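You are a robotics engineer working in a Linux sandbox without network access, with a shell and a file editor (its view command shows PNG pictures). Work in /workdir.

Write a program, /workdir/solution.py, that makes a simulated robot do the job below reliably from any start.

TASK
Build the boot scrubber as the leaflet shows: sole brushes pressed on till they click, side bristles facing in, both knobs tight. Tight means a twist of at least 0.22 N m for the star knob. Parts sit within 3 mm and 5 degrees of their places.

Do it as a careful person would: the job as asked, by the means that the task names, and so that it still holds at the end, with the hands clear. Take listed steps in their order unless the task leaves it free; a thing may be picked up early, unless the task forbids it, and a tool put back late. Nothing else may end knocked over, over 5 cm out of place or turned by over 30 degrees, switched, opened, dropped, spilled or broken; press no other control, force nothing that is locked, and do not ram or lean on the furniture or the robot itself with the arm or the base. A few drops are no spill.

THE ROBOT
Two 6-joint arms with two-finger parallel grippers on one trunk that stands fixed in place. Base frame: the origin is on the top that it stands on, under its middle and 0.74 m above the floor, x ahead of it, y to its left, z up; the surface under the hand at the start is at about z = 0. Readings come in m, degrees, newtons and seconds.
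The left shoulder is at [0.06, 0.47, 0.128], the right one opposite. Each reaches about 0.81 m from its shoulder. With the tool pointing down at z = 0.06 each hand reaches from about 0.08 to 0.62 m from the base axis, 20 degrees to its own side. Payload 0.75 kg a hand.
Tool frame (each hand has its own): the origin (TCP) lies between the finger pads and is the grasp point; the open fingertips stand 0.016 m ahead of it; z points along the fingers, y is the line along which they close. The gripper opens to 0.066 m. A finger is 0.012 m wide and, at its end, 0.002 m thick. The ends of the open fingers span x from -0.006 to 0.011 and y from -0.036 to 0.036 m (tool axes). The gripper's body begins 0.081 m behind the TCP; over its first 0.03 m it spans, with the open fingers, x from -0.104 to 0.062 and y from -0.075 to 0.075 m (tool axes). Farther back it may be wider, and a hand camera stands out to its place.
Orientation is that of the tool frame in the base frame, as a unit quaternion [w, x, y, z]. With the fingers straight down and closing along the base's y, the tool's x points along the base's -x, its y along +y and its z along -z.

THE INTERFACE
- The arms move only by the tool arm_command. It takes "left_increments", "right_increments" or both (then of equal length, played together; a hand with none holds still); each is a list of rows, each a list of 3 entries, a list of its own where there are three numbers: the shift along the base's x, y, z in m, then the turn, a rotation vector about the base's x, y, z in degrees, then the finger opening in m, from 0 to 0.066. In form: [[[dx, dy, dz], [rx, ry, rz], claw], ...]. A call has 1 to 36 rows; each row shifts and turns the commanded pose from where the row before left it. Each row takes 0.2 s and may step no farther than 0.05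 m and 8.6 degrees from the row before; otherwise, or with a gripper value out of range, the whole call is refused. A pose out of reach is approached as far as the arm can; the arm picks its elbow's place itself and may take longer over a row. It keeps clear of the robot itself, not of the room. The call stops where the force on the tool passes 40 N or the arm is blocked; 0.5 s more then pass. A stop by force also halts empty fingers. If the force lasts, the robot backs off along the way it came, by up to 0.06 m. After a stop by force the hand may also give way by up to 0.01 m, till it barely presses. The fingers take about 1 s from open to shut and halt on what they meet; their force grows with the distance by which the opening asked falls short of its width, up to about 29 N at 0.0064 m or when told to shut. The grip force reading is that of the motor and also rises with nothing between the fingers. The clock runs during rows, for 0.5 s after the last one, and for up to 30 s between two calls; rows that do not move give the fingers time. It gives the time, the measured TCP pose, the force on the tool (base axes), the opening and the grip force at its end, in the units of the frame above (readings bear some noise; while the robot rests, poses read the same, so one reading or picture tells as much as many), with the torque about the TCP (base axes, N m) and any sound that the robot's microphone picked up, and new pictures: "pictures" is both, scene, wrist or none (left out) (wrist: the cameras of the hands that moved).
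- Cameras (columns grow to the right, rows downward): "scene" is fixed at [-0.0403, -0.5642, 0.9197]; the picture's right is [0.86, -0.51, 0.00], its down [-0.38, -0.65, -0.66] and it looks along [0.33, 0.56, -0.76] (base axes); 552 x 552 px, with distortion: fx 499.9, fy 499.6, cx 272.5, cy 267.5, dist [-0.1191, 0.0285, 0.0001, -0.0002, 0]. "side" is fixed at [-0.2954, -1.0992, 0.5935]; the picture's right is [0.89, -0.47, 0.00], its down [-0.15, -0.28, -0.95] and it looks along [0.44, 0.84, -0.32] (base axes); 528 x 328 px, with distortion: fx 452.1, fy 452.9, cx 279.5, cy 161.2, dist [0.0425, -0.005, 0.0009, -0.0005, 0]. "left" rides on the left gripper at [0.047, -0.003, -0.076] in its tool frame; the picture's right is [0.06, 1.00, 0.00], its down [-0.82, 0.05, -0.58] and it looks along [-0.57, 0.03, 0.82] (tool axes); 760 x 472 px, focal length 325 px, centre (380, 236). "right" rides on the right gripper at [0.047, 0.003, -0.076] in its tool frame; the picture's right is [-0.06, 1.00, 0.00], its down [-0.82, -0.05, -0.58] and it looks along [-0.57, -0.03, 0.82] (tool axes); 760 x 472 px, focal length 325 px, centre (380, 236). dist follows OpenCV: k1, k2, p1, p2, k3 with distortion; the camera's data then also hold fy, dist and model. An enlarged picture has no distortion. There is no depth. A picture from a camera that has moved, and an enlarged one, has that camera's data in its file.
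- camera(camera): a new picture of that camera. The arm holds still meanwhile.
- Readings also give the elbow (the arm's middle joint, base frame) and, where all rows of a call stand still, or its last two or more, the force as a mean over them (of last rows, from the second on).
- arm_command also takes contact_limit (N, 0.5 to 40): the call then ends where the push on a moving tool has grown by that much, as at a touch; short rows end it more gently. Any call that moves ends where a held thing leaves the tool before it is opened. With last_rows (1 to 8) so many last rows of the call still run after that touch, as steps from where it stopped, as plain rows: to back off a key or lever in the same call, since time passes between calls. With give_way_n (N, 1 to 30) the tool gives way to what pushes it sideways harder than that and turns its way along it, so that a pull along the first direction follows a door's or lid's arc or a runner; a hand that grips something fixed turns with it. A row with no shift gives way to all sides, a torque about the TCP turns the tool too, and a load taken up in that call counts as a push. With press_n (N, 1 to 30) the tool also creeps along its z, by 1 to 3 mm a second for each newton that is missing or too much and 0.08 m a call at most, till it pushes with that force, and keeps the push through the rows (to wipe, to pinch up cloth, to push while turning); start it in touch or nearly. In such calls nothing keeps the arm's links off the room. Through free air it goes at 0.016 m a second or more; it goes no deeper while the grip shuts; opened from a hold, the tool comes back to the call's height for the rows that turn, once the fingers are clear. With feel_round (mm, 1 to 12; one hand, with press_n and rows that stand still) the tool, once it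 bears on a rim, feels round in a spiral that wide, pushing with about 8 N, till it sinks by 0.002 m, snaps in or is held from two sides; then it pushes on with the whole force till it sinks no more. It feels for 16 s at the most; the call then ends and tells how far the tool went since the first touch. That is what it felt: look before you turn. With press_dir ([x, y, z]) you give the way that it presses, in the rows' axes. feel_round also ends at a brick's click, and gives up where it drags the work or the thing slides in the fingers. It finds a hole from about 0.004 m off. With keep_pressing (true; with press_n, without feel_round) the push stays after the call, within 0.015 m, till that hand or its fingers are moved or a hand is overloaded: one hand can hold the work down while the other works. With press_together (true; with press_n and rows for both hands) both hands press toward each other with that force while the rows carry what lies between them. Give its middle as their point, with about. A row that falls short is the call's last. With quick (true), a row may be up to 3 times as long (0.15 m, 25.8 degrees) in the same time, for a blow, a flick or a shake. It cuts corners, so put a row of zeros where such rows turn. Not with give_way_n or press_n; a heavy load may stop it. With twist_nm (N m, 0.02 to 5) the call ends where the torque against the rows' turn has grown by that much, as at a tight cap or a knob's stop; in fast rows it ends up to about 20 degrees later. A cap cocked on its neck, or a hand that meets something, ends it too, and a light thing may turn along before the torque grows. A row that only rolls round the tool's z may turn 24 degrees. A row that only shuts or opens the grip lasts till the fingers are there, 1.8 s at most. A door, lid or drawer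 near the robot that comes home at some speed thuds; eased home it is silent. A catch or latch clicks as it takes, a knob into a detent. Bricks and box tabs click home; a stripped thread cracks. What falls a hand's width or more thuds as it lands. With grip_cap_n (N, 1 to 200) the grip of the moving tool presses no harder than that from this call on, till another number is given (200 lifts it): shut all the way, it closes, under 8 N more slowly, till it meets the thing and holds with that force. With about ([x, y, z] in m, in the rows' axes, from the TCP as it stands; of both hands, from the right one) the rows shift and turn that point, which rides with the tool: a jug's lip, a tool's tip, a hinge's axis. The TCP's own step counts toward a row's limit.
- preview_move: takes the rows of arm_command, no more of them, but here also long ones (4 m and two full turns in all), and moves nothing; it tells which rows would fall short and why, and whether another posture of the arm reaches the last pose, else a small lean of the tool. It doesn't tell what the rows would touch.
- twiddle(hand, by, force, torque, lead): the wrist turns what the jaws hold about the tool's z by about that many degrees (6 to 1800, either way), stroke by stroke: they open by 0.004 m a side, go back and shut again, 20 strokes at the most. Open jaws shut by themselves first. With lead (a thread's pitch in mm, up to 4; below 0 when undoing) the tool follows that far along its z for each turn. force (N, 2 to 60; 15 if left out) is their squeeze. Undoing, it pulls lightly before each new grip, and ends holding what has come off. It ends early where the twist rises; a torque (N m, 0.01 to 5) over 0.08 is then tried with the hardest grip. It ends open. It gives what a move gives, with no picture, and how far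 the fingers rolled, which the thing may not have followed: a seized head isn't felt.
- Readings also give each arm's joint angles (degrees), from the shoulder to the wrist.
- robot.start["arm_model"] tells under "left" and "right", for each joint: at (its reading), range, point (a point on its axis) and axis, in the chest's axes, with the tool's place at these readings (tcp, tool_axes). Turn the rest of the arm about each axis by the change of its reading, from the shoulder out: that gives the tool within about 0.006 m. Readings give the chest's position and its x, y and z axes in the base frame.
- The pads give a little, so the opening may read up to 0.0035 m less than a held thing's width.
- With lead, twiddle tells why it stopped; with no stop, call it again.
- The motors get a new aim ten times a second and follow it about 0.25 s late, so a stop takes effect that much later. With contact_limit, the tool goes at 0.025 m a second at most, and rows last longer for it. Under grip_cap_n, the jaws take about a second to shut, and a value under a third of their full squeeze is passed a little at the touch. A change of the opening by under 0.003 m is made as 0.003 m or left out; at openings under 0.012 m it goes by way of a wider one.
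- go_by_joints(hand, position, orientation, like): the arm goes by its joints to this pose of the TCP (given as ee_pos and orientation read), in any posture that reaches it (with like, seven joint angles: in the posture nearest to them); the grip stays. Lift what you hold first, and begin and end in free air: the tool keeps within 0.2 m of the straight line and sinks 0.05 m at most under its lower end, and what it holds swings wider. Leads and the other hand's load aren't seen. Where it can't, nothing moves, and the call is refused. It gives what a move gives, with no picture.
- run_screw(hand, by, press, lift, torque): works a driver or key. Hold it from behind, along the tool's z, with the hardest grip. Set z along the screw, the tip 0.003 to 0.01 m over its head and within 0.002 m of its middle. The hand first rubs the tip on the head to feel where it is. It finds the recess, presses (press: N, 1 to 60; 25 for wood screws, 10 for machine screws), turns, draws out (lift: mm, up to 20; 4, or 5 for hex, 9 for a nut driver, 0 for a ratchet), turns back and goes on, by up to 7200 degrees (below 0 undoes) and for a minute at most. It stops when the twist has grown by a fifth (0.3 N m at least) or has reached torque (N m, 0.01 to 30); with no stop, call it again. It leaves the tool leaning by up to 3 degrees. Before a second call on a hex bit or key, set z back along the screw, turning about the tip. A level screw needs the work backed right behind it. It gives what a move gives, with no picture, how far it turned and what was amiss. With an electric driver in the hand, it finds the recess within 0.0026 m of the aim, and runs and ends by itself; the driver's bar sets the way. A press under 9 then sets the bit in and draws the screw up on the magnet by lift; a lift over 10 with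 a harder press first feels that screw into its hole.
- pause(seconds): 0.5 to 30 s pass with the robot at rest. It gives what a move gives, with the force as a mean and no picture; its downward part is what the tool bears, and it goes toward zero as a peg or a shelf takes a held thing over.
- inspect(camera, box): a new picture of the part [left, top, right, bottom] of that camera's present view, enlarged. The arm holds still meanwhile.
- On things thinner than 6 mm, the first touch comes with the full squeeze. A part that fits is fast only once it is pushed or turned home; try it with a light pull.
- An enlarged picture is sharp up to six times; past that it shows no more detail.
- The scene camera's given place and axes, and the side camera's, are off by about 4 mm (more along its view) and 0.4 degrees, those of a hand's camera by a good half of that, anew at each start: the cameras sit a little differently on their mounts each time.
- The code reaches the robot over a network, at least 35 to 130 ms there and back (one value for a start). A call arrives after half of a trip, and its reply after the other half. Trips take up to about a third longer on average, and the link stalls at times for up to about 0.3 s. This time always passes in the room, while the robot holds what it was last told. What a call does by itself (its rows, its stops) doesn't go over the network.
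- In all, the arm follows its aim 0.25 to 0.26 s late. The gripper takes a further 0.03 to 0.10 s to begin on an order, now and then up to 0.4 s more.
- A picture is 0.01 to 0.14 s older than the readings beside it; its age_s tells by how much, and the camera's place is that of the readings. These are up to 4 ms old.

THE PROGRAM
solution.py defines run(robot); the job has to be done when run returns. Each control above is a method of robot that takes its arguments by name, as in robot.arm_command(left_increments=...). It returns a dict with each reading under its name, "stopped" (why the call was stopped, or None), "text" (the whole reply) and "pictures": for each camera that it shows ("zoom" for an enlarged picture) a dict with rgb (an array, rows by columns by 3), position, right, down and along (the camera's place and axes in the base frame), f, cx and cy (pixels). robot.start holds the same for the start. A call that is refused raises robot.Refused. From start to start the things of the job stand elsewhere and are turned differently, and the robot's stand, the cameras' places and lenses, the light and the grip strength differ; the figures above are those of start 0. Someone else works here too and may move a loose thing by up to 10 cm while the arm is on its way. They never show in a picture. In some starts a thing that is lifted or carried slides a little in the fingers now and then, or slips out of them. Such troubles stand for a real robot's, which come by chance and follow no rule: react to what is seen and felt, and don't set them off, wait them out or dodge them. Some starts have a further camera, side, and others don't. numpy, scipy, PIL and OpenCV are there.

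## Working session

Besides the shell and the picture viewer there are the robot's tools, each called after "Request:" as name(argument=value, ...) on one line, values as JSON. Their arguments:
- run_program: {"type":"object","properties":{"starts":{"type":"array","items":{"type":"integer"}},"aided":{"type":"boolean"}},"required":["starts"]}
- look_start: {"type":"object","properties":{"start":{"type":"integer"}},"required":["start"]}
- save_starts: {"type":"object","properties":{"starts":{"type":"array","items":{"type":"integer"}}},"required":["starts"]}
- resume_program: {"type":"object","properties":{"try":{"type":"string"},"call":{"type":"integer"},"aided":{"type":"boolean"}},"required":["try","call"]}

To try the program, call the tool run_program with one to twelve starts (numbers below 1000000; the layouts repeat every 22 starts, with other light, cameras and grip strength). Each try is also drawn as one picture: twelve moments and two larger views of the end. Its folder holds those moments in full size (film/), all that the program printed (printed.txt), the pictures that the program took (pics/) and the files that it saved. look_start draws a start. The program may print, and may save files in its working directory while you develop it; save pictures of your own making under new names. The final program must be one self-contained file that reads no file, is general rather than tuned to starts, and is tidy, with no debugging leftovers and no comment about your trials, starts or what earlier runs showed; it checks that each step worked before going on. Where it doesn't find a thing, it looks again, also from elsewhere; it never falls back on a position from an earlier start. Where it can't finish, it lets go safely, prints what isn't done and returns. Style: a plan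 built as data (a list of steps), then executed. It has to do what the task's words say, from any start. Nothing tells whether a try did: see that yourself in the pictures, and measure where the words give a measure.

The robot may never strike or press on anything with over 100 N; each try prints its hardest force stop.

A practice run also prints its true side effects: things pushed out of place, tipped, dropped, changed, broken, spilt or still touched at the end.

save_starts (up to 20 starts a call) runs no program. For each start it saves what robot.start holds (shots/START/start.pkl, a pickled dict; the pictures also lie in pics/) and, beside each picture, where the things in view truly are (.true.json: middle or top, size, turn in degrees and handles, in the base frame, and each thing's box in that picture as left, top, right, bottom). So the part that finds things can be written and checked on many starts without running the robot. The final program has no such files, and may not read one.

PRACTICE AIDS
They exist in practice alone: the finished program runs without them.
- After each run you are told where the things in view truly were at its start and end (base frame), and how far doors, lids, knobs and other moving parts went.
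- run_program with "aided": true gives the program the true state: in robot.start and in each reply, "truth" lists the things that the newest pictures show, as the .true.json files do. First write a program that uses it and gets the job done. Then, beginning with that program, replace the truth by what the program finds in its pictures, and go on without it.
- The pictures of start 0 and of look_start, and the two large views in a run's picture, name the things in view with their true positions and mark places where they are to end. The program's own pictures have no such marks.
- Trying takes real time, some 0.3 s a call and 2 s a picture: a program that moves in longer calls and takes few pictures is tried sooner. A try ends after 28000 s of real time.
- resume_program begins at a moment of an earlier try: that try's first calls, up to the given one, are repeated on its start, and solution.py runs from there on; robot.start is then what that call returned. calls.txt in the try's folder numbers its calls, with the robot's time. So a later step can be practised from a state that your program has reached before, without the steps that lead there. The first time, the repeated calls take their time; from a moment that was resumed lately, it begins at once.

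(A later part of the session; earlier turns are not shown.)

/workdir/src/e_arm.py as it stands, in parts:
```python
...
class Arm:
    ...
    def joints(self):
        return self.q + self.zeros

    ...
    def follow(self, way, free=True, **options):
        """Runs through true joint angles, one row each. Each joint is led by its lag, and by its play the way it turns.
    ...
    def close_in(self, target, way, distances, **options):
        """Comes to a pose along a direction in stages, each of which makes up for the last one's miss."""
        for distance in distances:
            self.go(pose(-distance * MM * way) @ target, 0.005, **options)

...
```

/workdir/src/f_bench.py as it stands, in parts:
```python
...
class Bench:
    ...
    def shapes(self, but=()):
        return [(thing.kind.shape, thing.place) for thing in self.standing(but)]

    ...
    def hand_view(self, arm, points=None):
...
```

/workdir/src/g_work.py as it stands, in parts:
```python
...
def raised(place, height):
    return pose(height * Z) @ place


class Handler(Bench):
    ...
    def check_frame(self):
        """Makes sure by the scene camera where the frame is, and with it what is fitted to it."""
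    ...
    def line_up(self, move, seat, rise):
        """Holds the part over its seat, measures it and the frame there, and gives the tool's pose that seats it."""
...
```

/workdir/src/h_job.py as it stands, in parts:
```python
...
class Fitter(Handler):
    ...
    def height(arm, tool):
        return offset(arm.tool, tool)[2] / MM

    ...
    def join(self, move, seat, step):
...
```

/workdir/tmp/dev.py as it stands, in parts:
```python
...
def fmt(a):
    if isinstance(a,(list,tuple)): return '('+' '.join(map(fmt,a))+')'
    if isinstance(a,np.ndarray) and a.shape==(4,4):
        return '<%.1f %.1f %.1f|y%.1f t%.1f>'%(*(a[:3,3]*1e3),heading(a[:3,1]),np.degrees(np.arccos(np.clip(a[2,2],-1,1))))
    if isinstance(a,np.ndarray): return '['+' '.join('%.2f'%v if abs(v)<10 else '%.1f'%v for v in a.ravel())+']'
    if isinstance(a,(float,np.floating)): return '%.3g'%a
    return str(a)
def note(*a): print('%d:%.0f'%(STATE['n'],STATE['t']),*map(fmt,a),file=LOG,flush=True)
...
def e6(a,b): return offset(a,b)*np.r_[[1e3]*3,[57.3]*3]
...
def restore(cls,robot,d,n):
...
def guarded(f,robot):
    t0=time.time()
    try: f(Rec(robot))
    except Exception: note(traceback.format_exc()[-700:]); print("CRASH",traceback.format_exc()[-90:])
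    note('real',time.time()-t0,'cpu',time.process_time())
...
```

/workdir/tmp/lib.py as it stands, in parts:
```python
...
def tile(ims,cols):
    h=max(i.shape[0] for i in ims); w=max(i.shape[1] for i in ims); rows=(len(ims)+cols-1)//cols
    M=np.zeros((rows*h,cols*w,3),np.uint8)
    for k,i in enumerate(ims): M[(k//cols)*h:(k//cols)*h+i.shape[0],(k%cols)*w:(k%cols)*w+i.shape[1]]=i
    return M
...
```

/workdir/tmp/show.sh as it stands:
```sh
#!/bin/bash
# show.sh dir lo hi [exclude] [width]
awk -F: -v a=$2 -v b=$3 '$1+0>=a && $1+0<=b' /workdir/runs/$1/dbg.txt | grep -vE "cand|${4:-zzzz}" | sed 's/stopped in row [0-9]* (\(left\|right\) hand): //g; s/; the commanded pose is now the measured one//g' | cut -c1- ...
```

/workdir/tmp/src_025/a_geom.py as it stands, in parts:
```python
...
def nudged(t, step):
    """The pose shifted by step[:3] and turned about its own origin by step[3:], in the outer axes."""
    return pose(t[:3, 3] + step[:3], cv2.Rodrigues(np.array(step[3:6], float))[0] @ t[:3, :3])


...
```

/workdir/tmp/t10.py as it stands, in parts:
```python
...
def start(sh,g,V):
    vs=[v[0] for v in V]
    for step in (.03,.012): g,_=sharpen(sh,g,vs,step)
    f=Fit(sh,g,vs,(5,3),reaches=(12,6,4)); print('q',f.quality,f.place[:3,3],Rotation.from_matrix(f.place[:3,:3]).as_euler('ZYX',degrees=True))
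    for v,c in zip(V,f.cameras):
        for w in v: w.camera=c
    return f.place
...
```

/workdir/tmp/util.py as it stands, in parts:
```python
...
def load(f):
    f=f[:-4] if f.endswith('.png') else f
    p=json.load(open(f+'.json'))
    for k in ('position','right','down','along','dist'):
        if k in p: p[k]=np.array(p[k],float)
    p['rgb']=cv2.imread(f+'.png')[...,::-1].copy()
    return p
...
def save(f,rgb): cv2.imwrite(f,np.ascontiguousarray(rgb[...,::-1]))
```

```bash
cd /workdir; cat > tmp/t48.py <<'E'
import sys; sys.path.insert(0,'/workdir/tmp')
from dev import *
class R: start=pickle.load(open('/workdir/shots/0/start.pkl','rb')); preview_move=staticmethod(lambda **k: dict(text=""))
b,m=restore(Fitter,R,'030_start30',385)
t=b.parts[-1]; print(fmt(t.place))
for g in BAR.fitting[::1][:6]:
  for a in b.arms.values():
    print(a.side,g[2],[fmt(a.linkage.joints(p)) if a.linkage.joints(p) is not None else None for p in (t.place@g[0],raised(t.place@g[0],.06))])
E
python tmp/t48.py | cut -c1-150; tmp/show.sh 030_start33 367 470 'route|in step|frame|seek' 150 | head -60
```

```text
<477.2 44.1 8.5|y164.5 t1.4>
left 0.0 [None, None]
right 0.0 [None, None]
left 0.0 [None, None]
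right 0.0 [None, None]
left 0.8 [None, None]
right 0.8 [None, None]
left 0.8 [None, None]
right 0.8 [None, None]
left 0.8 ['[41.5 54.9 35.1 11.9 85.6 115.7]', None]
right 0.8 [None, None]
left 0.8 ['[41.5 54.9 35.1 11.9 85.6 -64.3]', None]
right 0.8 [None, None]
367:756 lifted 0.0043 [-0.80 0.50 -3.20]
367:756 KEPT 3 seat step
373:763 measure (0.837 0.817 0.858) [0.17 1.10 -0.14 0.04 0.03 -0.02] (0.79 0.783) [0.69 -0.54 0.49 0.45 1.29 -0.02]
376:768 over [-0.01 -0.34 38.8 -0.12 -0.04 0.20]
377:769 lower 27.5 [0.05 0.71 29.2 -0.05 -0.08 0.18] [0.10 3.40 2.80] 0.0043
378:773 slid 6 0 [0.32 3.59 18.6 0.10 -0.03 0.16] [0.50 4.90 12.3] 0.0043
379:777 slid 6 0 [0.32 3.59 18.5 0.10 -0.03 0.15] [0.00 4.60 5.50] 0.0043
380:782 slid 8 0.7 [0.47 3.44 18.2 -0.11 0.23 -0.18] [-0.30 6.20 10.4] 0.0043
381:786 slid 8 1.3 [0.28 3.39 18.1 -0.06 -0.02 -0.02] [1.00 0.60 8.40] 0.0043
382:790 slid 12 1.3 [0.25 3.29 17.6 -0.22 -0.00 -0.03] [0.10 1.90 7.80] 0.0043
383:793 eased [-0.13 3.29 17.6 -0.06 -0.02 -0.02] [0.60 -0.80 4.90]
391:800 measure (0.838 0.808 0.863) [-0.49 -0.34 -0.18 0.04 0.06 -0.05] (0.808 0.709) [-4.28 0.03 -0.51 -0.41 -9.50 0.10]
394:805 over [-0.58 -0.54 38.0 0.03 0.07 -0.07]
395:807 lower 27.5 [-0.20 -0.88 29.3 -0.32 -0.05 -0.02] [0.20 1.00 2.70] 0.0043
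396:811 slid 6 0 [0.10 -0.21 17.7 -0.08 0.05 0.13] [-1.00 1.30 2.50] 0.0043
397:815 slid 6 0 [0.20 -0.21 17.7 -0.08 0.05 0.13] [-1.30 0.70 6.80] 0.0043
398:819 slid 8 0.7 [0.41 -0.22 17.6 0.08 0.06 -0.11] [-0.60 1.50 8.90] 0.0043
399:824 slid 8 1.3 [0.41 -0.12 17.5 0.09 0.07 -0.19] [-0.80 1.10 9.50] 0.0043
400:828 slid 12 1.3 [0.40 -0.13 17.3 -0.01 -0.02 -0.12] [0.10 0.20 11.6] 0.0043
401:830 eased [0.02 0.48 17.3 -0.01 -0.03 0.04] [-0.10 -0.70 0.60]
409:837 measure (0.865 0.819 0.87) [-0.20 0.60 0.22 0.07 0.04 -0.07] (0.869 0.736) [-4.03 0.21 -0.87 0.25 -10.3 -0.06]
412:843 over [-0.35 -0.48 38.2 0.00 -0.06 0.02]
413:844 lower 27.5 [-0.08 -0.90 29.4 -0.16 0.01 -0.22] [0.90 0.70 2.40] 0.0043
414:849 slid 6 0 [0.18 -0.65 16.9 -0.10 -0.05 -0.19] [0.50 -1.60 4.00] 0.0043
415:853 slid 6 0 [-0.08 0.44 16.9 0.39 -0.10 -0.10] [-1.20 3.30 2.70] 0.0043
416:857 slid 8 0.7 [0.15 0.58 16.6 0.87 -0.26 -0.36] [-1.60 4.70 7.10] 0.0043
417:861 slid 8 1.3 [0.27 0.31 16.5 1.57 -0.57 -0.29] [-0.60 1.70 10.0] 0.0043
418:866 slid 12 1.3 [0.66 0.14 16.3 1.42 -0.42 -0.11] [-0.90 0.70 12.2] 0.0043
419:868 eased [0.26 0.40 16.3 1.45 -0.11 -0.06] [0.40 -0.10 8.20]
427:875 measure (0.867 0.807 0.879) [-0.40 -1.22 0.29 0.19 -0.02 -0.03] (0.752 0.802) [-5.18 0.36 -1.36 -0.19 -10.8 -0.04]
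430:881 over [-0.43 1.39 37.5 0.50 0.17 0.09]
431:882 lower 27.5 [0.18 -0.35 29.7 -0.20 -0.07 -0.07] [-0.30 1.20 2.70] 0.0043
432:886 slid 6 0 [0.73 -0.32 16.3 -0.15 -0.31 -0.09] [-0.30 -1.00 10.1] 0.0043
433:891 slid 6 0 [0.63 -0.32 16.3 -0.15 -0.31 -0.09] [0.80 0.00 6.30] 0.0043
434:895 slid 8 0.7 [0.34 0.05 16.1 0.10 -0.38 -0.19] [-0.90 0.40 8.90] 0.0043
435:899 slid 8 1.3 [0.17 0.80 15.9 0.32 -0.55 -0.57] [-0.50 3.70 9.60] 0.0043
436:903 slid 12 1.3 [0.36 0.62 15.7 0.09 -0.49 -0.40] [-1.50 1.00 12.9] 0.0043
437:906 eased [0.17 1.17 15.6 0.27 -0.23 -0.15] [0.00 2.70 1.40]
445:913 measure (0.884 0.906 0.723) [0.61 -0.70 1.09 0.16 -0.21 -0.04] (0.673 0) [2.95 -0.14 -0.29 -0.19 -4.21 0.03]
448:918 over [0.30 0.07 37.5 0.17 -0.15 0.16]
449:919 lower 27.5 [-0.54 -0.22 27.3 0.14 0.19 -0.09] [0.90 0.40 -0.10] 0.0043
450:924 slid 6 0 [-0.19 -0.85 17.9 0.05 0.15 -0.19] [0.00 -0.80 6.90] 0.0043
451:928 slid 6 0 [-0.19 -0.85 17.9 0.05 0.15 -0.19] [0.90 0.50 4.10] 0.0043
452:932 slid 8 0.7 [-0.58 -0.53 17.7 0.32 -0.29 -0.49] [0.20 -0.10 7.30] 0.0043
453:936 slid 8 1.3 [-0.45 0.90 17.3 0.56 0.06 -0.55] [0.50 -1.50 9.10] 0.0043
454:940 slid 12 1.3 [-0.13 0.98 16.9 0.34 -0.08 -0.61] [-0.50 3.20 11.6] 0.0043
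455:943 eased [-1.24 1.07 16.9 0.36 0.29 -0.15] [-0.10 2.60 2.30]
456:945 SETBACK the mud bar wouldn't go on
457:946 noway left [76.0 31.5 78.4 -10.5 103.7 -18.1] None
457:946 KEPT q
460:954 KEPT 3 step
```

```bash
cd /workdir; for d in runs/02[05]_* runs/030_*; do echo -n "${d#runs/}: "; grep -E "lower 27.5" -A7 $d/dbg.txt | grep -E "lower 27|eased" | awk '{if($2=="lower") printf "[L%s %s %s ",$4,$5,$6; else printf "E%s] ",$5}' | tr -d '[' | cut -c1-150; echo; done | grep -v "^$"; ls runs/030_start33/s37*.jpg runs/030_start33/s39*.jpg; cat > solution.py <<'E'
import sys; sys.path.insert(0,'/workdir/tmp')
from dev import *
def go(robot):
    r=robot.camera(camera='scene')
    for t in r['truth']:
        if t['name'] in('mud bar','scrubber frame'): print({k:v for k,v in t.items() if k not in('box',)})
    ims=[robot.camera(camera='left')['pictures']['left']['rgb']]
    save('x.png',ims[0])
def run(robot): guarded(go,robot)
E
```

```text
020_start0: L-0.14 -0.79 26.7 
020_start13: L-1.35 -0.70 28.9 
020_start5: L-0.64 -0.26 28.0 
025_start1: L-0.07 -0.43 27.5 E1.48] 
025_start12: L-0.40 0.15 26.3 E1.12] 
025_start3: L0.17 0.51 27.0 E2.37] 
025_start9: L0.13 0.35 27.7 E-0.80] 
030_start26: L-0.17 0.26 27.3 E1.37] 
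030_start28: L-0.49 0.11 27.9 E0.11] 
030_start30: 
030_start32: L0.59 -0.52 29.1 E18.4] L-0.12 0.04 27.0 E3.28] L-0.09 -2.21 30.4 E19.7] L-0.10 -1.47 28.7 E19.3] L-0.14 0.27 27.3 E-0.02] 
030_start33: L0.05 0.71 29.2 E17.6] L-0.20 -0.88 29.3 E17.3] L-0.08 -0.90 29.4 E16.3] L0.18 -0.35 29.7 E15.6] L-0.54 -0.22 27.3 E16.9] 
030_start38: L0.15 -0.18 26.9 E1.29] 
030_start39: L-0.06 -0.66 27.7 E1.54] 
030_start40: L-0.22 -0.19 27.9 E1.27] 
runs/030_start33/s373_hover.jpg
runs/030_start33/s391_hover.jpg
```

Request:
resume_program(try="030_start33", call=376, aided=true)

```text
start 33: the program ran to its end; ended at 768 s after 2 calls; force stops 1, the hardest at 43 N; side effects: wj scraper is still touched; picture: runs/031_start33/film.png
truly, at the start (base frame, m): scrubber frame middle [0.278, 0.113, 0.061], turned -96.0 degrees; mud bar middle [0.443, 0.099, 0.038], turned -98.0 degrees; blue side brush middle [0.399, -0.145, 0.03], turned 102.0 degrees; blue side brush middle [0.171, -0.175, 0.033], turned 85.0 degrees; black sole brush middle [0.256, 0.45, 0.025], turned 152.0 degrees; yellow sole brush middle [0.3, 0.336, 0.025], turned -86.0 degrees; black sole brush middle [0.487, 0.483, 0.024], turned 50.0 degrees; star knob middle [0.447, 0.25, 0.015], turned -168.0 degrees; star knob middle [0.456, 0.404, 0.023], turned -173.0 degrees; sole brush board middle [0.37, 0.389, 0.004], turned -84.0 degrees; yellow glove cap middle [0.4, -0.385, 0.036], turned -90.0 degrees; blower unit middle [0.316, -0.6, 0.043], turned -90.0 degrees; blue filter cover middle [0.26, -0.348, 0.022], turned -90.0 degrees; orange boot nozzle middle [0.383, -0.311, 0.048], turned -90.0 degrees; short tube middle [0.475, -0.385, 0.052], turned -90.0 degrees; long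 tube middle [0.475, -0.311, 0.082], turned -90.0 degrees
truly, at the end (base frame, m): scrubber frame middle [0.278, 0.113, 0.061], turned -96.0 degrees; mud bar middle [0.19, 0.121, 0.075], turned -95.0 degrees; blue side brush middle [0.399, -0.145, 0.03], turned 102.0 degrees; blue side brush middle [0.171, -0.175, 0.033], turned 85.0 degrees; black sole brush middle [0.3, 0.161, 0.031], turned 84.0 degrees; yellow sole brush middle [0.296, 0.112, 0.031], turned -96.0 degrees; black sole brush middle [0.291, 0.062, 0.031], turned -96.0 degrees; star knob middle [0.447, 0.25, 0.015], turned -168.0 degrees; star knob middle [0.456, 0.404, 0.023], turned -173.0 degrees; bar holder middle [0.44, 0.1, 0.011], turned -98.0 degrees; side brush board middle [0.258, -0.155, 0.015], turned -98.0 degrees; blower unit middle [0.316, -0.6, 0.043], turned -90.0 degrees; yellow glove cap middle [0.4, -0.385, 0.036], turned -90.0 degrees; blue filter cover middle [0.26, -0.348, 0.022], turned -90.0 degrees; sole brush board middle [0.37, 0.389, 0.004], turned -84.0 degrees; orange boot nozzle middle [0.383, -0.311, 0.048], turned -90.0 degrees
{'name': 'scrubber frame', 'centre': [0.278, 0.113, 0.061], 'size': [0.26, 0.21, 0.122], 'yaw': -96.0, 'tilt': 0, 'foot_top_z': [0.0, 0.122]}
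{'name': 'mud bar', 'centre': [0.19, 0.121, 0.075], 'size': [0.18, 0.005, 0.06], 'yaw': -95.0, 'tilt': 1, 'foot_top_z': [0.043, 0.107]}
```

```bash
cd /workdir; cat > solution.py <<'E'
import sys; sys.path.insert(0,'/workdir/tmp')
from dev import *
def stir(arm,tool,meet,radius,yaw,n=34):
    way=[]
    for k in range(n):
        a=2*np.pi*k/8; g=min(1,(k+1)/4,(n-1-k)/3)
        way.append(arm.linkage.joints(nudged(tool,np.r_[g*radius*MM*np.cos(a),g*radius*MM*np.sin(a),(meet+2-9*k/n)*MM,0,0,g*np.radians(yaw)*np.sin(2*np.pi*k/5.5)]),arm.joints))
    arm.follow(way,free=False)
def go(robot):
    b,m=restore(Fitter,robot,'030_start33',367); move=b.last_move; arm=move.arm; seat=m['seat']; bar=arm.load[0]
    for radius,yaw in ((0,0),(2,0),(2,1.0)):
      for err in ((0,0,0),(2,0,0),(-2,0,0),(0,0,1.3),(0,0,-1.3),(0,1.5,0),(0,-1.5,0)):
        tool=b.line_up(move,seat,.06); hold=arm.load[1]; F=b.frame.place
        tool=nudged(tool,np.r_[F[:3,:3]@[err[0]*MM,err[1]*MM,0],0,0,np.radians(err[2])])
        arm.close_in(tool,-Z,34.5+np.array([18,10,4]))
        if radius: stir(arm,tool,34.5,radius,yaw)
        arm.close_in(tool,-Z,(27,),free=False)
        fit=Fit(BAR.shape,arm.tool@hold,[b.hand_view(arm)],((1,.5,1),(.5,5,.5)),b.shapes(),axes=arm.tool)
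        e=e6(inv(arm.tool)@fit.place,hold); was=b.frame.place; b.check_frame()
        note('RESULT',radius,yaw,err,'h %.1f pivot %.1f q %.2f'%(b.height(arm,tool),e[4],fit.quality),'frame',e6(b.frame.place,was)[[0,1,5]],'tilt',np.degrees(np.arccos(-arm.tool[2,2])))
        arm.load=bar,inv(arm.tool)@fit.place
        arm.go(raised(arm.tool,.025),.008)
def run(robot): guarded(go,robot)
E
```

```text
(no output)
```

Request:
resume_program(try="030_start33", call=367)

```text
start 33: the program ran to its end; ended at 1129 s after 287 calls; force stops 1, the hardest at 43 N; side effects: wj scraper is still touched; picture: runs/032_start33/film.png
truly, at the start (base frame, m): scrubber frame middle [0.278, 0.113, 0.061], turned -96.0 degrees; mud bar middle [0.443, 0.099, 0.038], turned -98.0 degrees; blue side brush middle [0.399, -0.145, 0.03], turned 102.0 degrees; blue side brush middle [0.171, -0.175, 0.033], turned 85.0 degrees; black sole brush middle [0.256, 0.45, 0.025], turned 152.0 degrees; yellow sole brush middle [0.3, 0.336, 0.025], turned -86.0 degrees; black sole brush middle [0.487, 0.483, 0.024], turned 50.0 degrees; star knob middle [0.447, 0.25, 0.015], turned -168.0 degrees; star knob middle [0.456, 0.404, 0.023], turned -173.0 degrees; sole brush board middle [0.37, 0.389, 0.004], turned -84.0 degrees; yellow glove cap middle [0.4, -0.385, 0.036], turned -90.0 degrees; blower unit middle [0.316, -0.6, 0.043], turned -90.0 degrees; blue filter cover middle [0.26, -0.348, 0.022], turned -90.0 degrees; orange boot nozzle middle [0.383, -0.311, 0.048], turned -90.0 degrees; short tube middle [0.475, -0.385, 0.052], turned -90.0 degrees; long tube middle [0.475, -0.311, 0.082], turned -90.0 degrees
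truly, at the end (base frame, m): scrubber frame middle [0.278, 0.113, 0.061], turned -96.0 degrees; mud bar middle [0.19, 0.124, 0.086], turned -96.0 degrees; blue side brush middle [0.399, -0.145, 0.03], turned 102.0 degrees; blue side brush middle [0.171, -0.175, 0.033], turned 85.0 degrees; black sole brush middle [0.3, 0.161, 0.031], turned 84.0 degrees; yellow sole brush middle [0.296, 0.112, 0.031], turned -96.0 degrees; black sole brush middle [0.291, 0.062, 0.031], turned -96.0 degrees; star knob middle [0.447, 0.25, 0.015], turned -168.0 degrees; star knob middle [0.456, 0.404, 0.023], turned -173.0 degrees; bar holder middle [0.44, 0.1, 0.011], turned -98.0 degrees; side brush board middle [0.258, -0.155, 0.015], turned -98.0 degrees; blower unit middle [0.316, -0.6, 0.043], turned -90.0 degrees; yellow glove cap middle [0.4, -0.385, 0.036], turned -90.0 degrees; blue filter cover middle [0.26, -0.348, 0.022], turned -90.0 degrees; sole brush board middle [0.37, 0.389, 0.004], turned -84.0 degrees; orange boot nozzle middle [0.383, -0.311, 0.048], turned -90.0 degrees
```

```bash
cd /workdir; grep -E "RESULT|Error|Setback|real" runs/032_start33/dbg.txt | cut -c1-120; echo; tmp/show.sh 030_start32 560 849 'route|in step|frame|seek|stage|measure|set |ground' 150 | head -50
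```

```text
379:769 RESULT 0 0 (0 0 0) h 28.9 pivot -1.5 q 0.84 frame [0.83 2.12 0.06] tilt 1.21
392:782 RESULT 0 0 (2 0 0) h 29.1 pivot -2.6 q 0.85 frame [0.37 1.21 0.01] tilt 0.863
405:795 RESULT 0 0 (-2 0 0) h 26.6 pivot 0.9 q 0.85 frame [0.43 1.48 0.03] tilt 4.39
418:808 RESULT 0 0 (0 0 1.3) h 28.6 pivot -1.7 q 0.87 frame [0.32 1.22 0.02] tilt 3.87
431:820 RESULT 0 0 (0 0 -1.3) h 29.5 pivot -1.4 q 0.90 frame [0.41 1.56 -0.01] tilt 6.49
444:833 RESULT 0 0 (0 1.5 0) h 28.7 pivot -3.5 q 0.90 frame [0.52 1.92 -0.02] tilt 9.04
457:846 RESULT 0 0 (0 -1.5 0) h 27.7 pivot 1.8 q 0.90 frame [0.58 2.07 -0.00] tilt 13
471:866 RESULT 2 0 (0 0 0) h 27.2 pivot 1.3 q 0.87 frame [0.41 1.68 -0.01] tilt 13
485:886 RESULT 2 0 (2 0 0) h 28.3 pivot -0.2 q 0.87 frame [0.43 1.75 -0.01] tilt 13.3
499:906 RESULT 2 0 (-2 0 0) h 26.6 pivot 7.7 q 0.72 frame [0.44 1.81 -0.00] tilt 12.5
513:926 RESULT 2 0 (0 0 1.3) h 27.8 pivot -3.6 q 0.87 frame [0.28 1.23 0.01] tilt 3.73
527:946 RESULT 2 0 (0 0 -1.3) h 27.5 pivot -0.5 q 0.89 frame [0.53 1.96 -0.01] tilt 8
541:966 RESULT 2 0 (0 1.5 0) h 27.7 pivot 5.6 q 0.89 frame [0.52 1.90 0.00] tilt 12.3
555:987 RESULT 2 0 (0 -1.5 0) h 26.1 pivot 2.3 q 0.89 frame [0.48 1.79 -0.01] tilt 9.99
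569:1006 RESULT 2 1 (0 0 0) h 26.6 pivot 1.5 q 0.81 frame [0.34 1.49 -0.01] tilt 10.6
583:1026 RESULT 2 1 (2 0 0) h 25.5 pivot 1.1 q 0.86 frame [0.44 1.87 0.01] tilt 9.91
597:1046 RESULT 2 1 (-2 0 0) h 26.1 pivot 6.1 q 0.70 frame [0.35 1.51 0.00] tilt 10.3
611:1067 RESULT 2 1 (0 0 1.3) h 26.1 pivot -2.5 q 0.86 frame [0.25 0.78 0.06] tilt 2.26
625:1087 RESULT 2 1 (0 0 -1.3) h 25.7 pivot 0.6 q 0.89 frame [0.42 1.92 -0.03] tilt 5.43
639:1107 RESULT 2 1 (0 1.5 0) h 26.8 pivot 2.2 q 0.88 frame [0.37 1.59 -0.02] tilt 5.49
653:1127 RESULT 2 1 (0 -1.5 0) h 26.2 pivot -1.4 q 0.88 frame [0.38 1.62 -0.00] tilt 4.39
654:1129 real 442 cpu 22.3

560:1193 let go <441.7 -139.9 9.0|y-96.9 t89.1> [-1.10 -0.40 0.70] 0
565:1202 plan side brush 0
565:1202 plan side brush 85 0.4 right <32.0 0.0 0.0|y0.0 t90.0> <454.6 -155.3 12.0|y-81.9 t90.8> 0.066 0.061
568:1214 pre <441.8 -141.8 10.3|y-96.6 t91.2> (0.649 0.583 0.564) [0.20 -2.99 -0.61 0.11 0.31 0.32]
571:1220 at grip [-0.69 -0.31 -0.65 1.77 -4.64 2.45] [0.40 0.30 0.60]
572:1221 shut 0.0455 0.05 [-0.80 -0.60 5.60] [0.20 0.84 0.13 0.42 0.02 -0.15]
573:1224 lifted 0.0455 [-0.40 -0.50 -2.60]
581:1236 let go <455.2 -155.2 9.6|y-81.9 t90.8> [0.20 0.70 0.70] 0
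582:1238 SETBACK there is no way to get hold of the side brush
585:1248 KEPT 5 step
593:1263 plan side brush 0
593:1263 plan side brush 70 0.3 right <32.0 0.0 0.0|y0.0 t90.0> <440.6 -139.8 12.0|y97.9 t91.3> 0.066 0.061
596:1276 pre <455.9 -151.8 10.1|y98.0 t91.5> (0.745 0.628 0.685) [-0.11 -0.23 -0.62 0.02 -0.18 0.13]
599:1282 at grip [0.80 -0.05 -0.68 -5.40 2.14 -3.86] [0.10 0.80 0.80]
600:1284 shut 0.0455 0.05 [-2.10 -1.80 3.20] [-1.49 -0.43 -2.04 -0.19 0.34 -0.27]
601:1286 lifted 0.0455 [-0.50 0.80 -3.30]
609:1296 let go <440.3 -139.4 9.1|y98.1 t91.6> [-0.20 -0.30 -0.40] 0
614:1304 plan side brush 0
614:1304 plan side brush 76 0.2 right <32.0 0.0 0.0|y0.0 t90.0> <439.6 -155.9 13.9|y98.0 t88.8> 0.066 0.061
616:1310 pre <439.2 -144.6 13.1|y98.2 t88.4> (0.668 0.531 0.557) [0.65 -1.97 -0.77 0.51 0.46 0.21]
619:1316 at grip [-0.29 0.67 -0.26 -1.59 1.94 -0.04] [0.00 1.00 0.60]
620:1317 shut 0.0455 0.05 [-1.30 -0.10 6.40] [1.30 -1.19 -0.35 -0.19 -0.25 0.17]
621:1319 lifted 0.0455 [-0.80 0.00 -3.70]
629:1332 let go <439.1 -155.5 12.4|y97.9 t88.8> [0.90 -0.10 0.70] 0
635:1348 plan side brush 0
635:1348 plan side brush 80 0.3 right <32.0 0.0 0.0|y0.0 t90.0> <439.9 -140.4 12.2|y127.9 t89.3> 0.066 0.061
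638:1362 pre <437.7 -151.1 11.7|y97.7 t88.9> (0.719 0.543 0.453) [0.15 0.22 -0.71 0.10 0.46 -0.12]
641:1368 at grip [0.17 0.76 -2.59 -0.09 2.12 2.16] [0.60 1.10 1.60]
642:1369 shut 0.0455 0.05 [-0.90 -1.30 2.90] [0.57 -0.21 0.97 0.12 0.01 -0.12]
643:1371 lifted 0.0455 [0.40 -0.30 -2.90]
649:1382 let go <442.0 -140.2 17.0|y128.2 t89.8> [0.80 1.30 0.60] 0
654:1398 plan side brush 0
654:1398 plan side brush 54 2 right <32.0 0.0 0.0|y0.0 t90.0> <439.4 -183.6 13.4|y36.5 t86.9> 0.066 0.061
656:1404 pre <457.2 -163.9 14.1|y126.6 t86.8> (0.526 0.469 0.404) [-1.91 2.02 -0.19 -0.10 0.13 0.17]
659:1410 at grip [-0.31 -0.72 -4.97 7.81 -0.43 -0.87] [0.60 1.10 0.30]
660:1412 shut 0.0455 0.05 [0.20 -0.30 6.80] [0.26 0.88 4.42 0.29 -0.09 0.04]
661:1414 lifted 0.0455 [-0.20 -0.70 -2.80]
668:1428 let go <439.6 -184.0 14.1|y36.4 t87.0> [1.50 0.80 0.40] 0
673:1438 plan side brush 0
673:1438 plan side brush 89 1.4 right <32.0 0.0 0.0|y0.0 t90.0> <440.2 -184.9 11.6|y-142.9 t90.0> 0.066 0.061
675:1445 pre <464.6 -165.9 10.5|y-142.8 t90.8> (0.71 0.49 0.457) [0.25 -0.54 -0.45 0.58 0.65 0.09]
678:1451 at grip [0.58 0.02 0.59 -1.55 1.40 2.30] [0.70 1.00 0.30]
679:1453 shut 0.0455 0.05 [0.60 1.10 6.70] [0.11 -0.23 -1.09 0.06 0.01 -0.13]
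680:1455 lifted 0.0455 [-0.30 0.80 -3.90]
688:1468 let go <441.7 -183.4 10.3|y-142.9 t90.0> [-1.80 -0.90 0.30] 0
689:1470 SETBACK there is no way to get hold of the side brush
691:1473 noway right [36.8 23.7 73.7 0.08 82.1 -0.11] [-7.74 -23.3 95.3 0.00 108.0 -7.74]
691:1473 KEPT q
691:1473 SETBACK in recover there is no clear way
691:1473 KEPT 5 step
```

```bash
cd /workdir; cat > tmp/slips.py <<'E'
import sys,re,glob
for d in sorted(sum((glob.glob('/workdir/runs/%s_*'%p) for p in sys.argv[1:]),[])):
    o=[]; cur=None
    for l in open(d+'/dbg.txt'):
        w=l.split()
        if len(w)<2 or ':' not in w[0] or not w[0][0].isdigit(): continue
        t=w[0].split(':')[1]
        if w[1]=='plan' and ('left' in w or 'right' in w): kind=w[2][:2]
        if w[1]=='shut': cur=[kind,int(t),w[2],w[3]]
        if w[1]=='lifted' and cur and abs(float(w[2])-float(cur[2]))>.002: cur[0]+='~'+w[2]
        if cur and (w[1]=='let' or w[1]=='range'): o.append('%s%d'%(cur[0],int(t)-cur[1])); cur=None
        if cur and ('left the tool' in l or "isn't held" in l): o.append('**%s %ds(%s/%s)@%s**'%(cur[0],int(t)-cur[1],cur[2][3:],cur[3][3:],w[0].split(':')[0])); cur=None
    print(d[-11:],' '.join(o))
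E
python tmp/slips.py 020 025 030
```

```text
/020_start0 ye16 bl22 bl26 mu22 si19 si50 si36 st199 st194
020_start13 ye24 bl16 bl13 bl18 bl18 bl33 **bl 7s(441/45)@212** bl15 bl23 mu22 si36 si26
/020_start5 **ye 2s(311/32)@62** ye27 bl25 bl15 bl28 mu23 si14 si14 si15 si13 si29 si35 st205 st217
/025_start1 ye24 bl22 bl26 bl17 bl29 mu28 si20 si20 si28 si45 st16 st20 st0 st21 st0
025_start12 ye24 ye23 bl15 bl33 bl14 bl115 mu29 si41 si28 st21 st0
/025_start3 ye24 bl17 bl25 bl18 bl36 mu28 si19 si33 si25 st28 st0 st22 st27 st0
/025_start9 ye26 bl128 bl21 bl28 mu31 si30 si47 st24 st0
030_start26 ye27 bl22 bl32 bl18 bl31 mu28 si19 si33 si35 st22 st0 st17 st24 st0
030_start28 ye28 bl28 bl18 bl31 mu29 si34 si16 si15 si31 st23 st0 st23 st0
030_start30 ye17 **ye 6s(31/32)@87** **ye 2s(31/32)@121** ye17 ye27 **bl 1s(441/45)@196** bl22 **bl 11s(312/32)@241** bl58 bl15 **bl 2s(31/32)@335** bl32
030_start32 ye23 **bl 6s(313/32)@101** bl24 bl27 bl14 **bl 2s(313/32)@206** **bl 6s(313/32)@226** bl28 mu177 si12 si29 **si 6s(536/54)@474** si15 si13 si14 si13 si15 si12 si15 si13 si16 si15 si18 si11 si13 si13 si15 si15 si14
030_start33 ye19 ye28 bl16 bl28 bl20 bl47
030_start38 **ye 7s(44/45)@65** ye17 **ye 3s(31/32)@114** ye25 bl17 **bl 2s(31/32)@188** bl22 bl65 bl29 mu31 si42 si34 st23 st0 st23 st0
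030_start39 ye~0.04614 ye14 ye20 ye25 bl60 bl16 bl34 mu27 si13 si13 si35 si30 st22 st0 **st 0s(/21)@571** **st 0s(/21)@588** **st 0s(344/21)@606** **st 0s(343/21)@623** st20 st17 st29 st0
030_start40 ye26 bl17 bl31 bl18 bl29 mu28 si12 si13 si12 si38 si47 st15 st27 st0 st24 st0
```

```bash
cd /workdir; tmp/show.sh 030_start39 560 660 'route|in step|frame|stage|measure|set |ground|KEPT|plan star knob [0-9]*$' 130 | head -32; echo; tmp/show.sh 030_start28 175 262 'route|in step|frame|stage|measure|set |ground|KEPT|plan|seek' 110 | sed 's/the force on the tool passed its limit/F/g' | tail -28
```

```text
564:1332 seek star knob <500.5 432.6 26.7|y-58.1 t179.5>
564:1332 plan star knob 28 3.1 left <-8.5 4.9 -1.9|y-120.0 t55.0> <359.8 367.9 23.1|y-144.3 t80.0> 0.043 0.032
567:1346 pre <501.4 434.9 28.4|y-58.0 t179.4> (0.758 0.847 0.664) [0.97 2.22 -0.02 -0.01 -0.06 0.05]
570:1351 at grip [0.72 -0.08 -0.17 3.75 -0.82 -0.11] [1.30 -0.10 1.40]
571:1353 shut 0 0.021 [-0.70 1.00 1.70] [-0.82 1.07 -2.15 0.12 0.14 -0.20]
571:1353 SETBACK the part isn't held as it should be
577:1362 seek star knob <510.6 452.4 29.6|y-55.7 t177.0>
581:1375 seek star knob <511.2 452.4 26.6|y-54.5 t179.3>
581:1375 plan star knob 28 2.9 left <-8.5 4.9 -1.9|y-120.0 t55.0> <354.0 405.1 23.1|y-69.3 t80.0> 0.043 0.032
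584:1391 pre <511.9 454.7 28.4|y-54.1 t179.3> (0.763 0.891 0.625) [0.75 2.21 -0.03 -0.06 -0.02 0.36]
587:1396 at grip [0.63 0.18 0.42 -3.59 0.11 0.44] [1.30 -0.70 0.70]
588:1398 shut 0 0.021 [-0.20 -0.10 1.90] [-0.62 0.46 -1.98 0.21 0.35 0.19]
588:1398 SETBACK the part isn't held as it should be
594:1407 seek star knob <514.8 472.8 30.3|y-66.4 t177.3>
599:1427 seek star knob <515.4 473.2 26.1|y-67.1 t179.8>
599:1427 plan star knob 28 3.3 left <-8.5 4.9 -1.9|y-120.0 t55.0> <384.0 405.1 23.1|y-69.3 t80.0> 0.043 0.032
602:1444 pre <517.0 475.5 28.3|y-67.2 t179.7> (0.688 0.764 0.715) [1.59 2.21 0.02 -0.07 -0.04 -0.12]
605:1449 at grip [-0.00 -0.19 -0.19 -0.87 2.97 1.61] [-3.10 0.10 2.10]
606:1450 shut 0.0344 0.021 [-0.90 -0.70 0.60] [1.82 -0.73 0.10 -0.11 -0.33 -0.31]
606:1450 SETBACK the part isn't held as it should be
612:1459 seek star knob <521.1 478.2 30.1|y-96.7 t178.2>
616:1472 seek star knob <521.1 478.2 26.5|y-35.0 t179.5>
616:1472 plan star knob 28 2.7 left <-8.5 4.9 -1.9|y-120.0 t55.0> <393.9 413.9 23.1|y-39.3 t80.0> 0.043 0.032
619:1488 pre <521.5 479.9 28.4|y-35.1 t179.5> (0.727 0.756 0.643) [0.40 1.82 -0.06 0.02 0.04 -0.13]
622:1493 at grip [1.26 -0.51 -0.09 -1.32 0.12 -0.36] [1.10 -1.10 0.70]
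623:1494 shut 0.0343 0.021 [-0.40 0.10 1.30] [-0.48 -0.30 -2.92 0.09 0.07 -0.21]
623:1494 SETBACK the part isn't held as it should be
629:1503 seek star knob <520.7 485.3 30.8|y-64.8 t177.4>
633:1516 seek star knob <521.3 486.5 26.3|y-65.3 t179.5>
633:1516 plan star knob 28 3.6 left <-8.5 4.9 -1.9|y-120.0 t55.0> <324.7 385.0 23.1|y-84.3 t80.0> 0.043 0.032
636:1531 pre <522.8 488.3 28.4|y-65.3 t179.4> (0.717 0.881 0.644) [1.56 1.90 -0.03 -0.01 -0.07 0.04]
639:1537 at grip [-0.40 0.43 -0.76 1.17 2.48 -2.25] [-2.40 -0.40 0.40]

186:388 lower 5 [-0.18 0.04 5.09 0.14 0.32 0.06] [0.30 -0.50 0.80] 0.0313
188:392 press 16 [-0.44 0.11 0.41 -0.37 -0.15 -0.05] [-2.10 1.10 14.8] 2
189:395    ! arm_command None heard: snap (heard)
189:395 press 30 [-1.47 -0.56 -5.17 -1.59 -0.80 -0.18] [-2.00 3.00 21.6] 3
190:397 eased [-1.25 -0.53 -4.81 -1.18 -0.39 -0.18] [3.20 -5.30 0.30] 3
191:399 let go <303.2 113.8 2.5|y71.4 t1.1> [1.30 -2.90 4.10] 3
192:401    ! arm_command None heard: pop, pop (heard)
198:411 again 16 [-0.57 -0.42 0.38 -0.09 -0.34 -0.02] [-0.90 1.30 9.40] 1
199:412 again 30 [-0.26 0.37 0.76 -0.32 -0.63 0.13] [-0.50 1.20 -0.60] 1
200:414 again 30 [0.68 -1.48 0.97 -1.68 -1.27 -0.02] [1.00 0.40 1.20] 1
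207:433    ! arm_command None heard: snap (heard stops so far)
208:435 again 16 [-0.23 -0.43 5.52 -0.22 -0.36 0.36] [-0.70 2.20 13.5] 2
209:438 again 30 [-0.53 -0.64 5.25 -0.02 -1.09 0.37] [-4.30 5.10 36.8] 2
210:440 again 30 [-0.87 -0.93 5.33 0.51 -1.89 0.40] [-3.20 5.30 31.7] 2
218:462 again 16 [3.20 -3.05 1.64 -0.65 -0.50 0.30] [-0.20 0.10 15.0] 2
219:465 again 30 [2.95 -2.80 1.50 -1.60 -1.15 0.45] [-2.30 5.20 32.5] 2
220:467 again 30 [2.95 -2.89 1.50 -1.60 -1.15 0.45] [-1.70 5.10 32.3] 2
223:476 SETBACK a sole brush has come off
229:489 again 16 [-0.23 -2.90 0.49 0.06 -0.38 0.24] [-2.10 4.30 20.3] 2
230:492 again 30 [0.48 -3.46 1.04 -0.56 -1.54 0.04] [0.60 -0.40 -0.20] 2
231:493 again 30 [1.05 -4.62 0.86 -1.86 -2.29 0.16] [-0.90 0.70 0.90] 2
239:515 again 16 [-1.02 -0.73 -0.23 -0.16 -0.05 0.00] [-3.60 2.50 19.7] 2
240:518 again 30 [-1.26 -0.85 -0.34 -0.28 -0.70 0.00] [-2.70 3.40 31.2] 2
241:520 again 30 [-1.30 -0.94 -0.30 0.01 -0.94 0.01] [-3.60 3.90 23.5] 2
249:542 again 16 [2.80 -3.06 1.21 -0.88 -0.78 -0.28] [0.50 -0.90 15.7] 2
250:545    ! arm_command None heard: snap (heard stops so far)
250:545 again 30 [1.00 -2.01 0.96 -1.94 -1.06 -0.23] [-1.30 2.80 32.3] 3
259:572 SEAT black sole brush 0.692 [0.57 0.50 0.05 0.07 -0.73 -0.02]
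```

```bash
cd /workdir; cat > solution.py <<'E'
import sys; sys.path.insert(0,'/workdir/tmp')
from dev import *
def go(robot):
    ims=[]; p=np.array([.501,.434,.02])
    for claw in (None,.034,.026,0.018,0):
        if claw is not None: r=robot.arm_command(left_increments=[[[0,0,0],[0,0,0],claw]]*3); print(r['left_opening'],r['left_ee_pos'])
        r=robot.inspect(camera='left',box=[300,170,460,300]); ims.append(cv2.resize(r['pictures']['zoom']['rgb'],(320,260)))
        print([(t['centre'],t['tilt']) for t in r['truth'] if t['name']=='star knob' and t['centre'][1]>.4])
    save('x.png',tile([np.clip(255*(i/255.)**.6,0,255).astype(np.uint8) for i in ims],5))
def run(robot): guarded(go,robot)
E
```

```text
(no output)
```

Request:
resume_program(try="030_start39", call=570, aided=true)

```text
start 39: the program ran to its end; ended at 1358 s after 9 calls; force stops 1, the hardest at 44 N; side effects: wj knob0 is still touched; picture: runs/033_start39/film.png
truly, at the start (base frame, m): scrubber frame middle [0.271, 0.109, 0.061], turned 90.0 degrees; mud bar middle [0.448, 0.128, 0.038], turned -90.0 degrees; blue side brush middle [0.459, -0.119, 0.025], turned 159.0 degrees; blue side brush middle [0.257, -0.203, 0.033], turned -77.0 degrees; black sole brush middle [0.326, 0.334, 0.025], turned 113.0 degrees; yellow sole brush middle [0.308, 0.511, 0.017], turned 101.0 degrees; black sole brush middle [0.295, 0.41, 0.031], turned -85.0 degrees; star knob middle [0.501, 0.429, 0.015], turned 92.0 degrees; star knob middle [0.493, 0.287, 0.015], turned 88.0 degrees; sole brush board middle [0.341, 0.349, 0.004], turned -85.0 degrees; yellow glove cap middle [0.4, -0.385, 0.036], turned -90.0 degrees; blower unit middle [0.316, -0.6, 0.043], turned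 -90.0 degrees; blue filter cover middle [0.26, -0.348, 0.022], turned -90.0 degrees; orange boot nozzle middle [0.383, -0.311, 0.048], turned -90.0 degrees; short tube middle [0.475, -0.385, 0.052], turned -90.0 degrees; long tube middle [0.475, -0.311, 0.082], turned -90.0 degrees
truly, at the end (base frame, m): scrubber frame middle [0.27, 0.11, 0.061], turned 90.0 degrees; mud bar middle [0.358, 0.111, 0.038], turned -90.0 degrees; blue side brush middle [0.251, 0.194, 0.085], turned 90.0 degrees; blue side brush middle [0.252, 0.026, 0.085], turned -89.0 degrees; black sole brush middle [0.253, 0.06, 0.031], turned -90.0 degrees; yellow sole brush middle [0.252, 0.11, 0.031], turned -90.0 degrees; black sole brush middle [0.252, 0.16, 0.031], turned -90.0 degrees; star knob middle [0.51, 0.449, 0.015], turned 123.0 degrees; star knob middle [0.251, 0.21, 0.124], turned 78.0 degrees; sole brush board middle [0.34, 0.349, 0.004], turned -85.0 degrees; bar holder middle [0.445, 0.128, 0.011], turned -90.0 degrees; blower unit middle [0.316, -0.6, 0.043], turned -90.0 degrees; yellow glove cap middle [0.4, -0.385, 0.036], turned -90.0 degrees; blue filter cover middle [0.26, -0.348, 0.022], turned -90.0 degrees; leaflet middle [0.629, 0.11, 0.133], turned -90.0 degrees; orange boot nozzle middle [0.383, -0.311, 0.048], turned -90.0 degrees
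[([0.501, 0.429, 0.015], 180)]
0.034 [0.4871, 0.4335, 0.0193]
[([0.507, 0.442, 0.015], 180)]
0.026 [0.4869, 0.4337, 0.0189]
[([0.508, 0.443, 0.015], 180)]
0.018 [0.4866, 0.4339, 0.0186]
[([0.508, 0.445, 0.015], 180)]
0.0 [0.4868, 0.434, 0.0187]
[([0.51, 0.449, 0.015], 180)]
```

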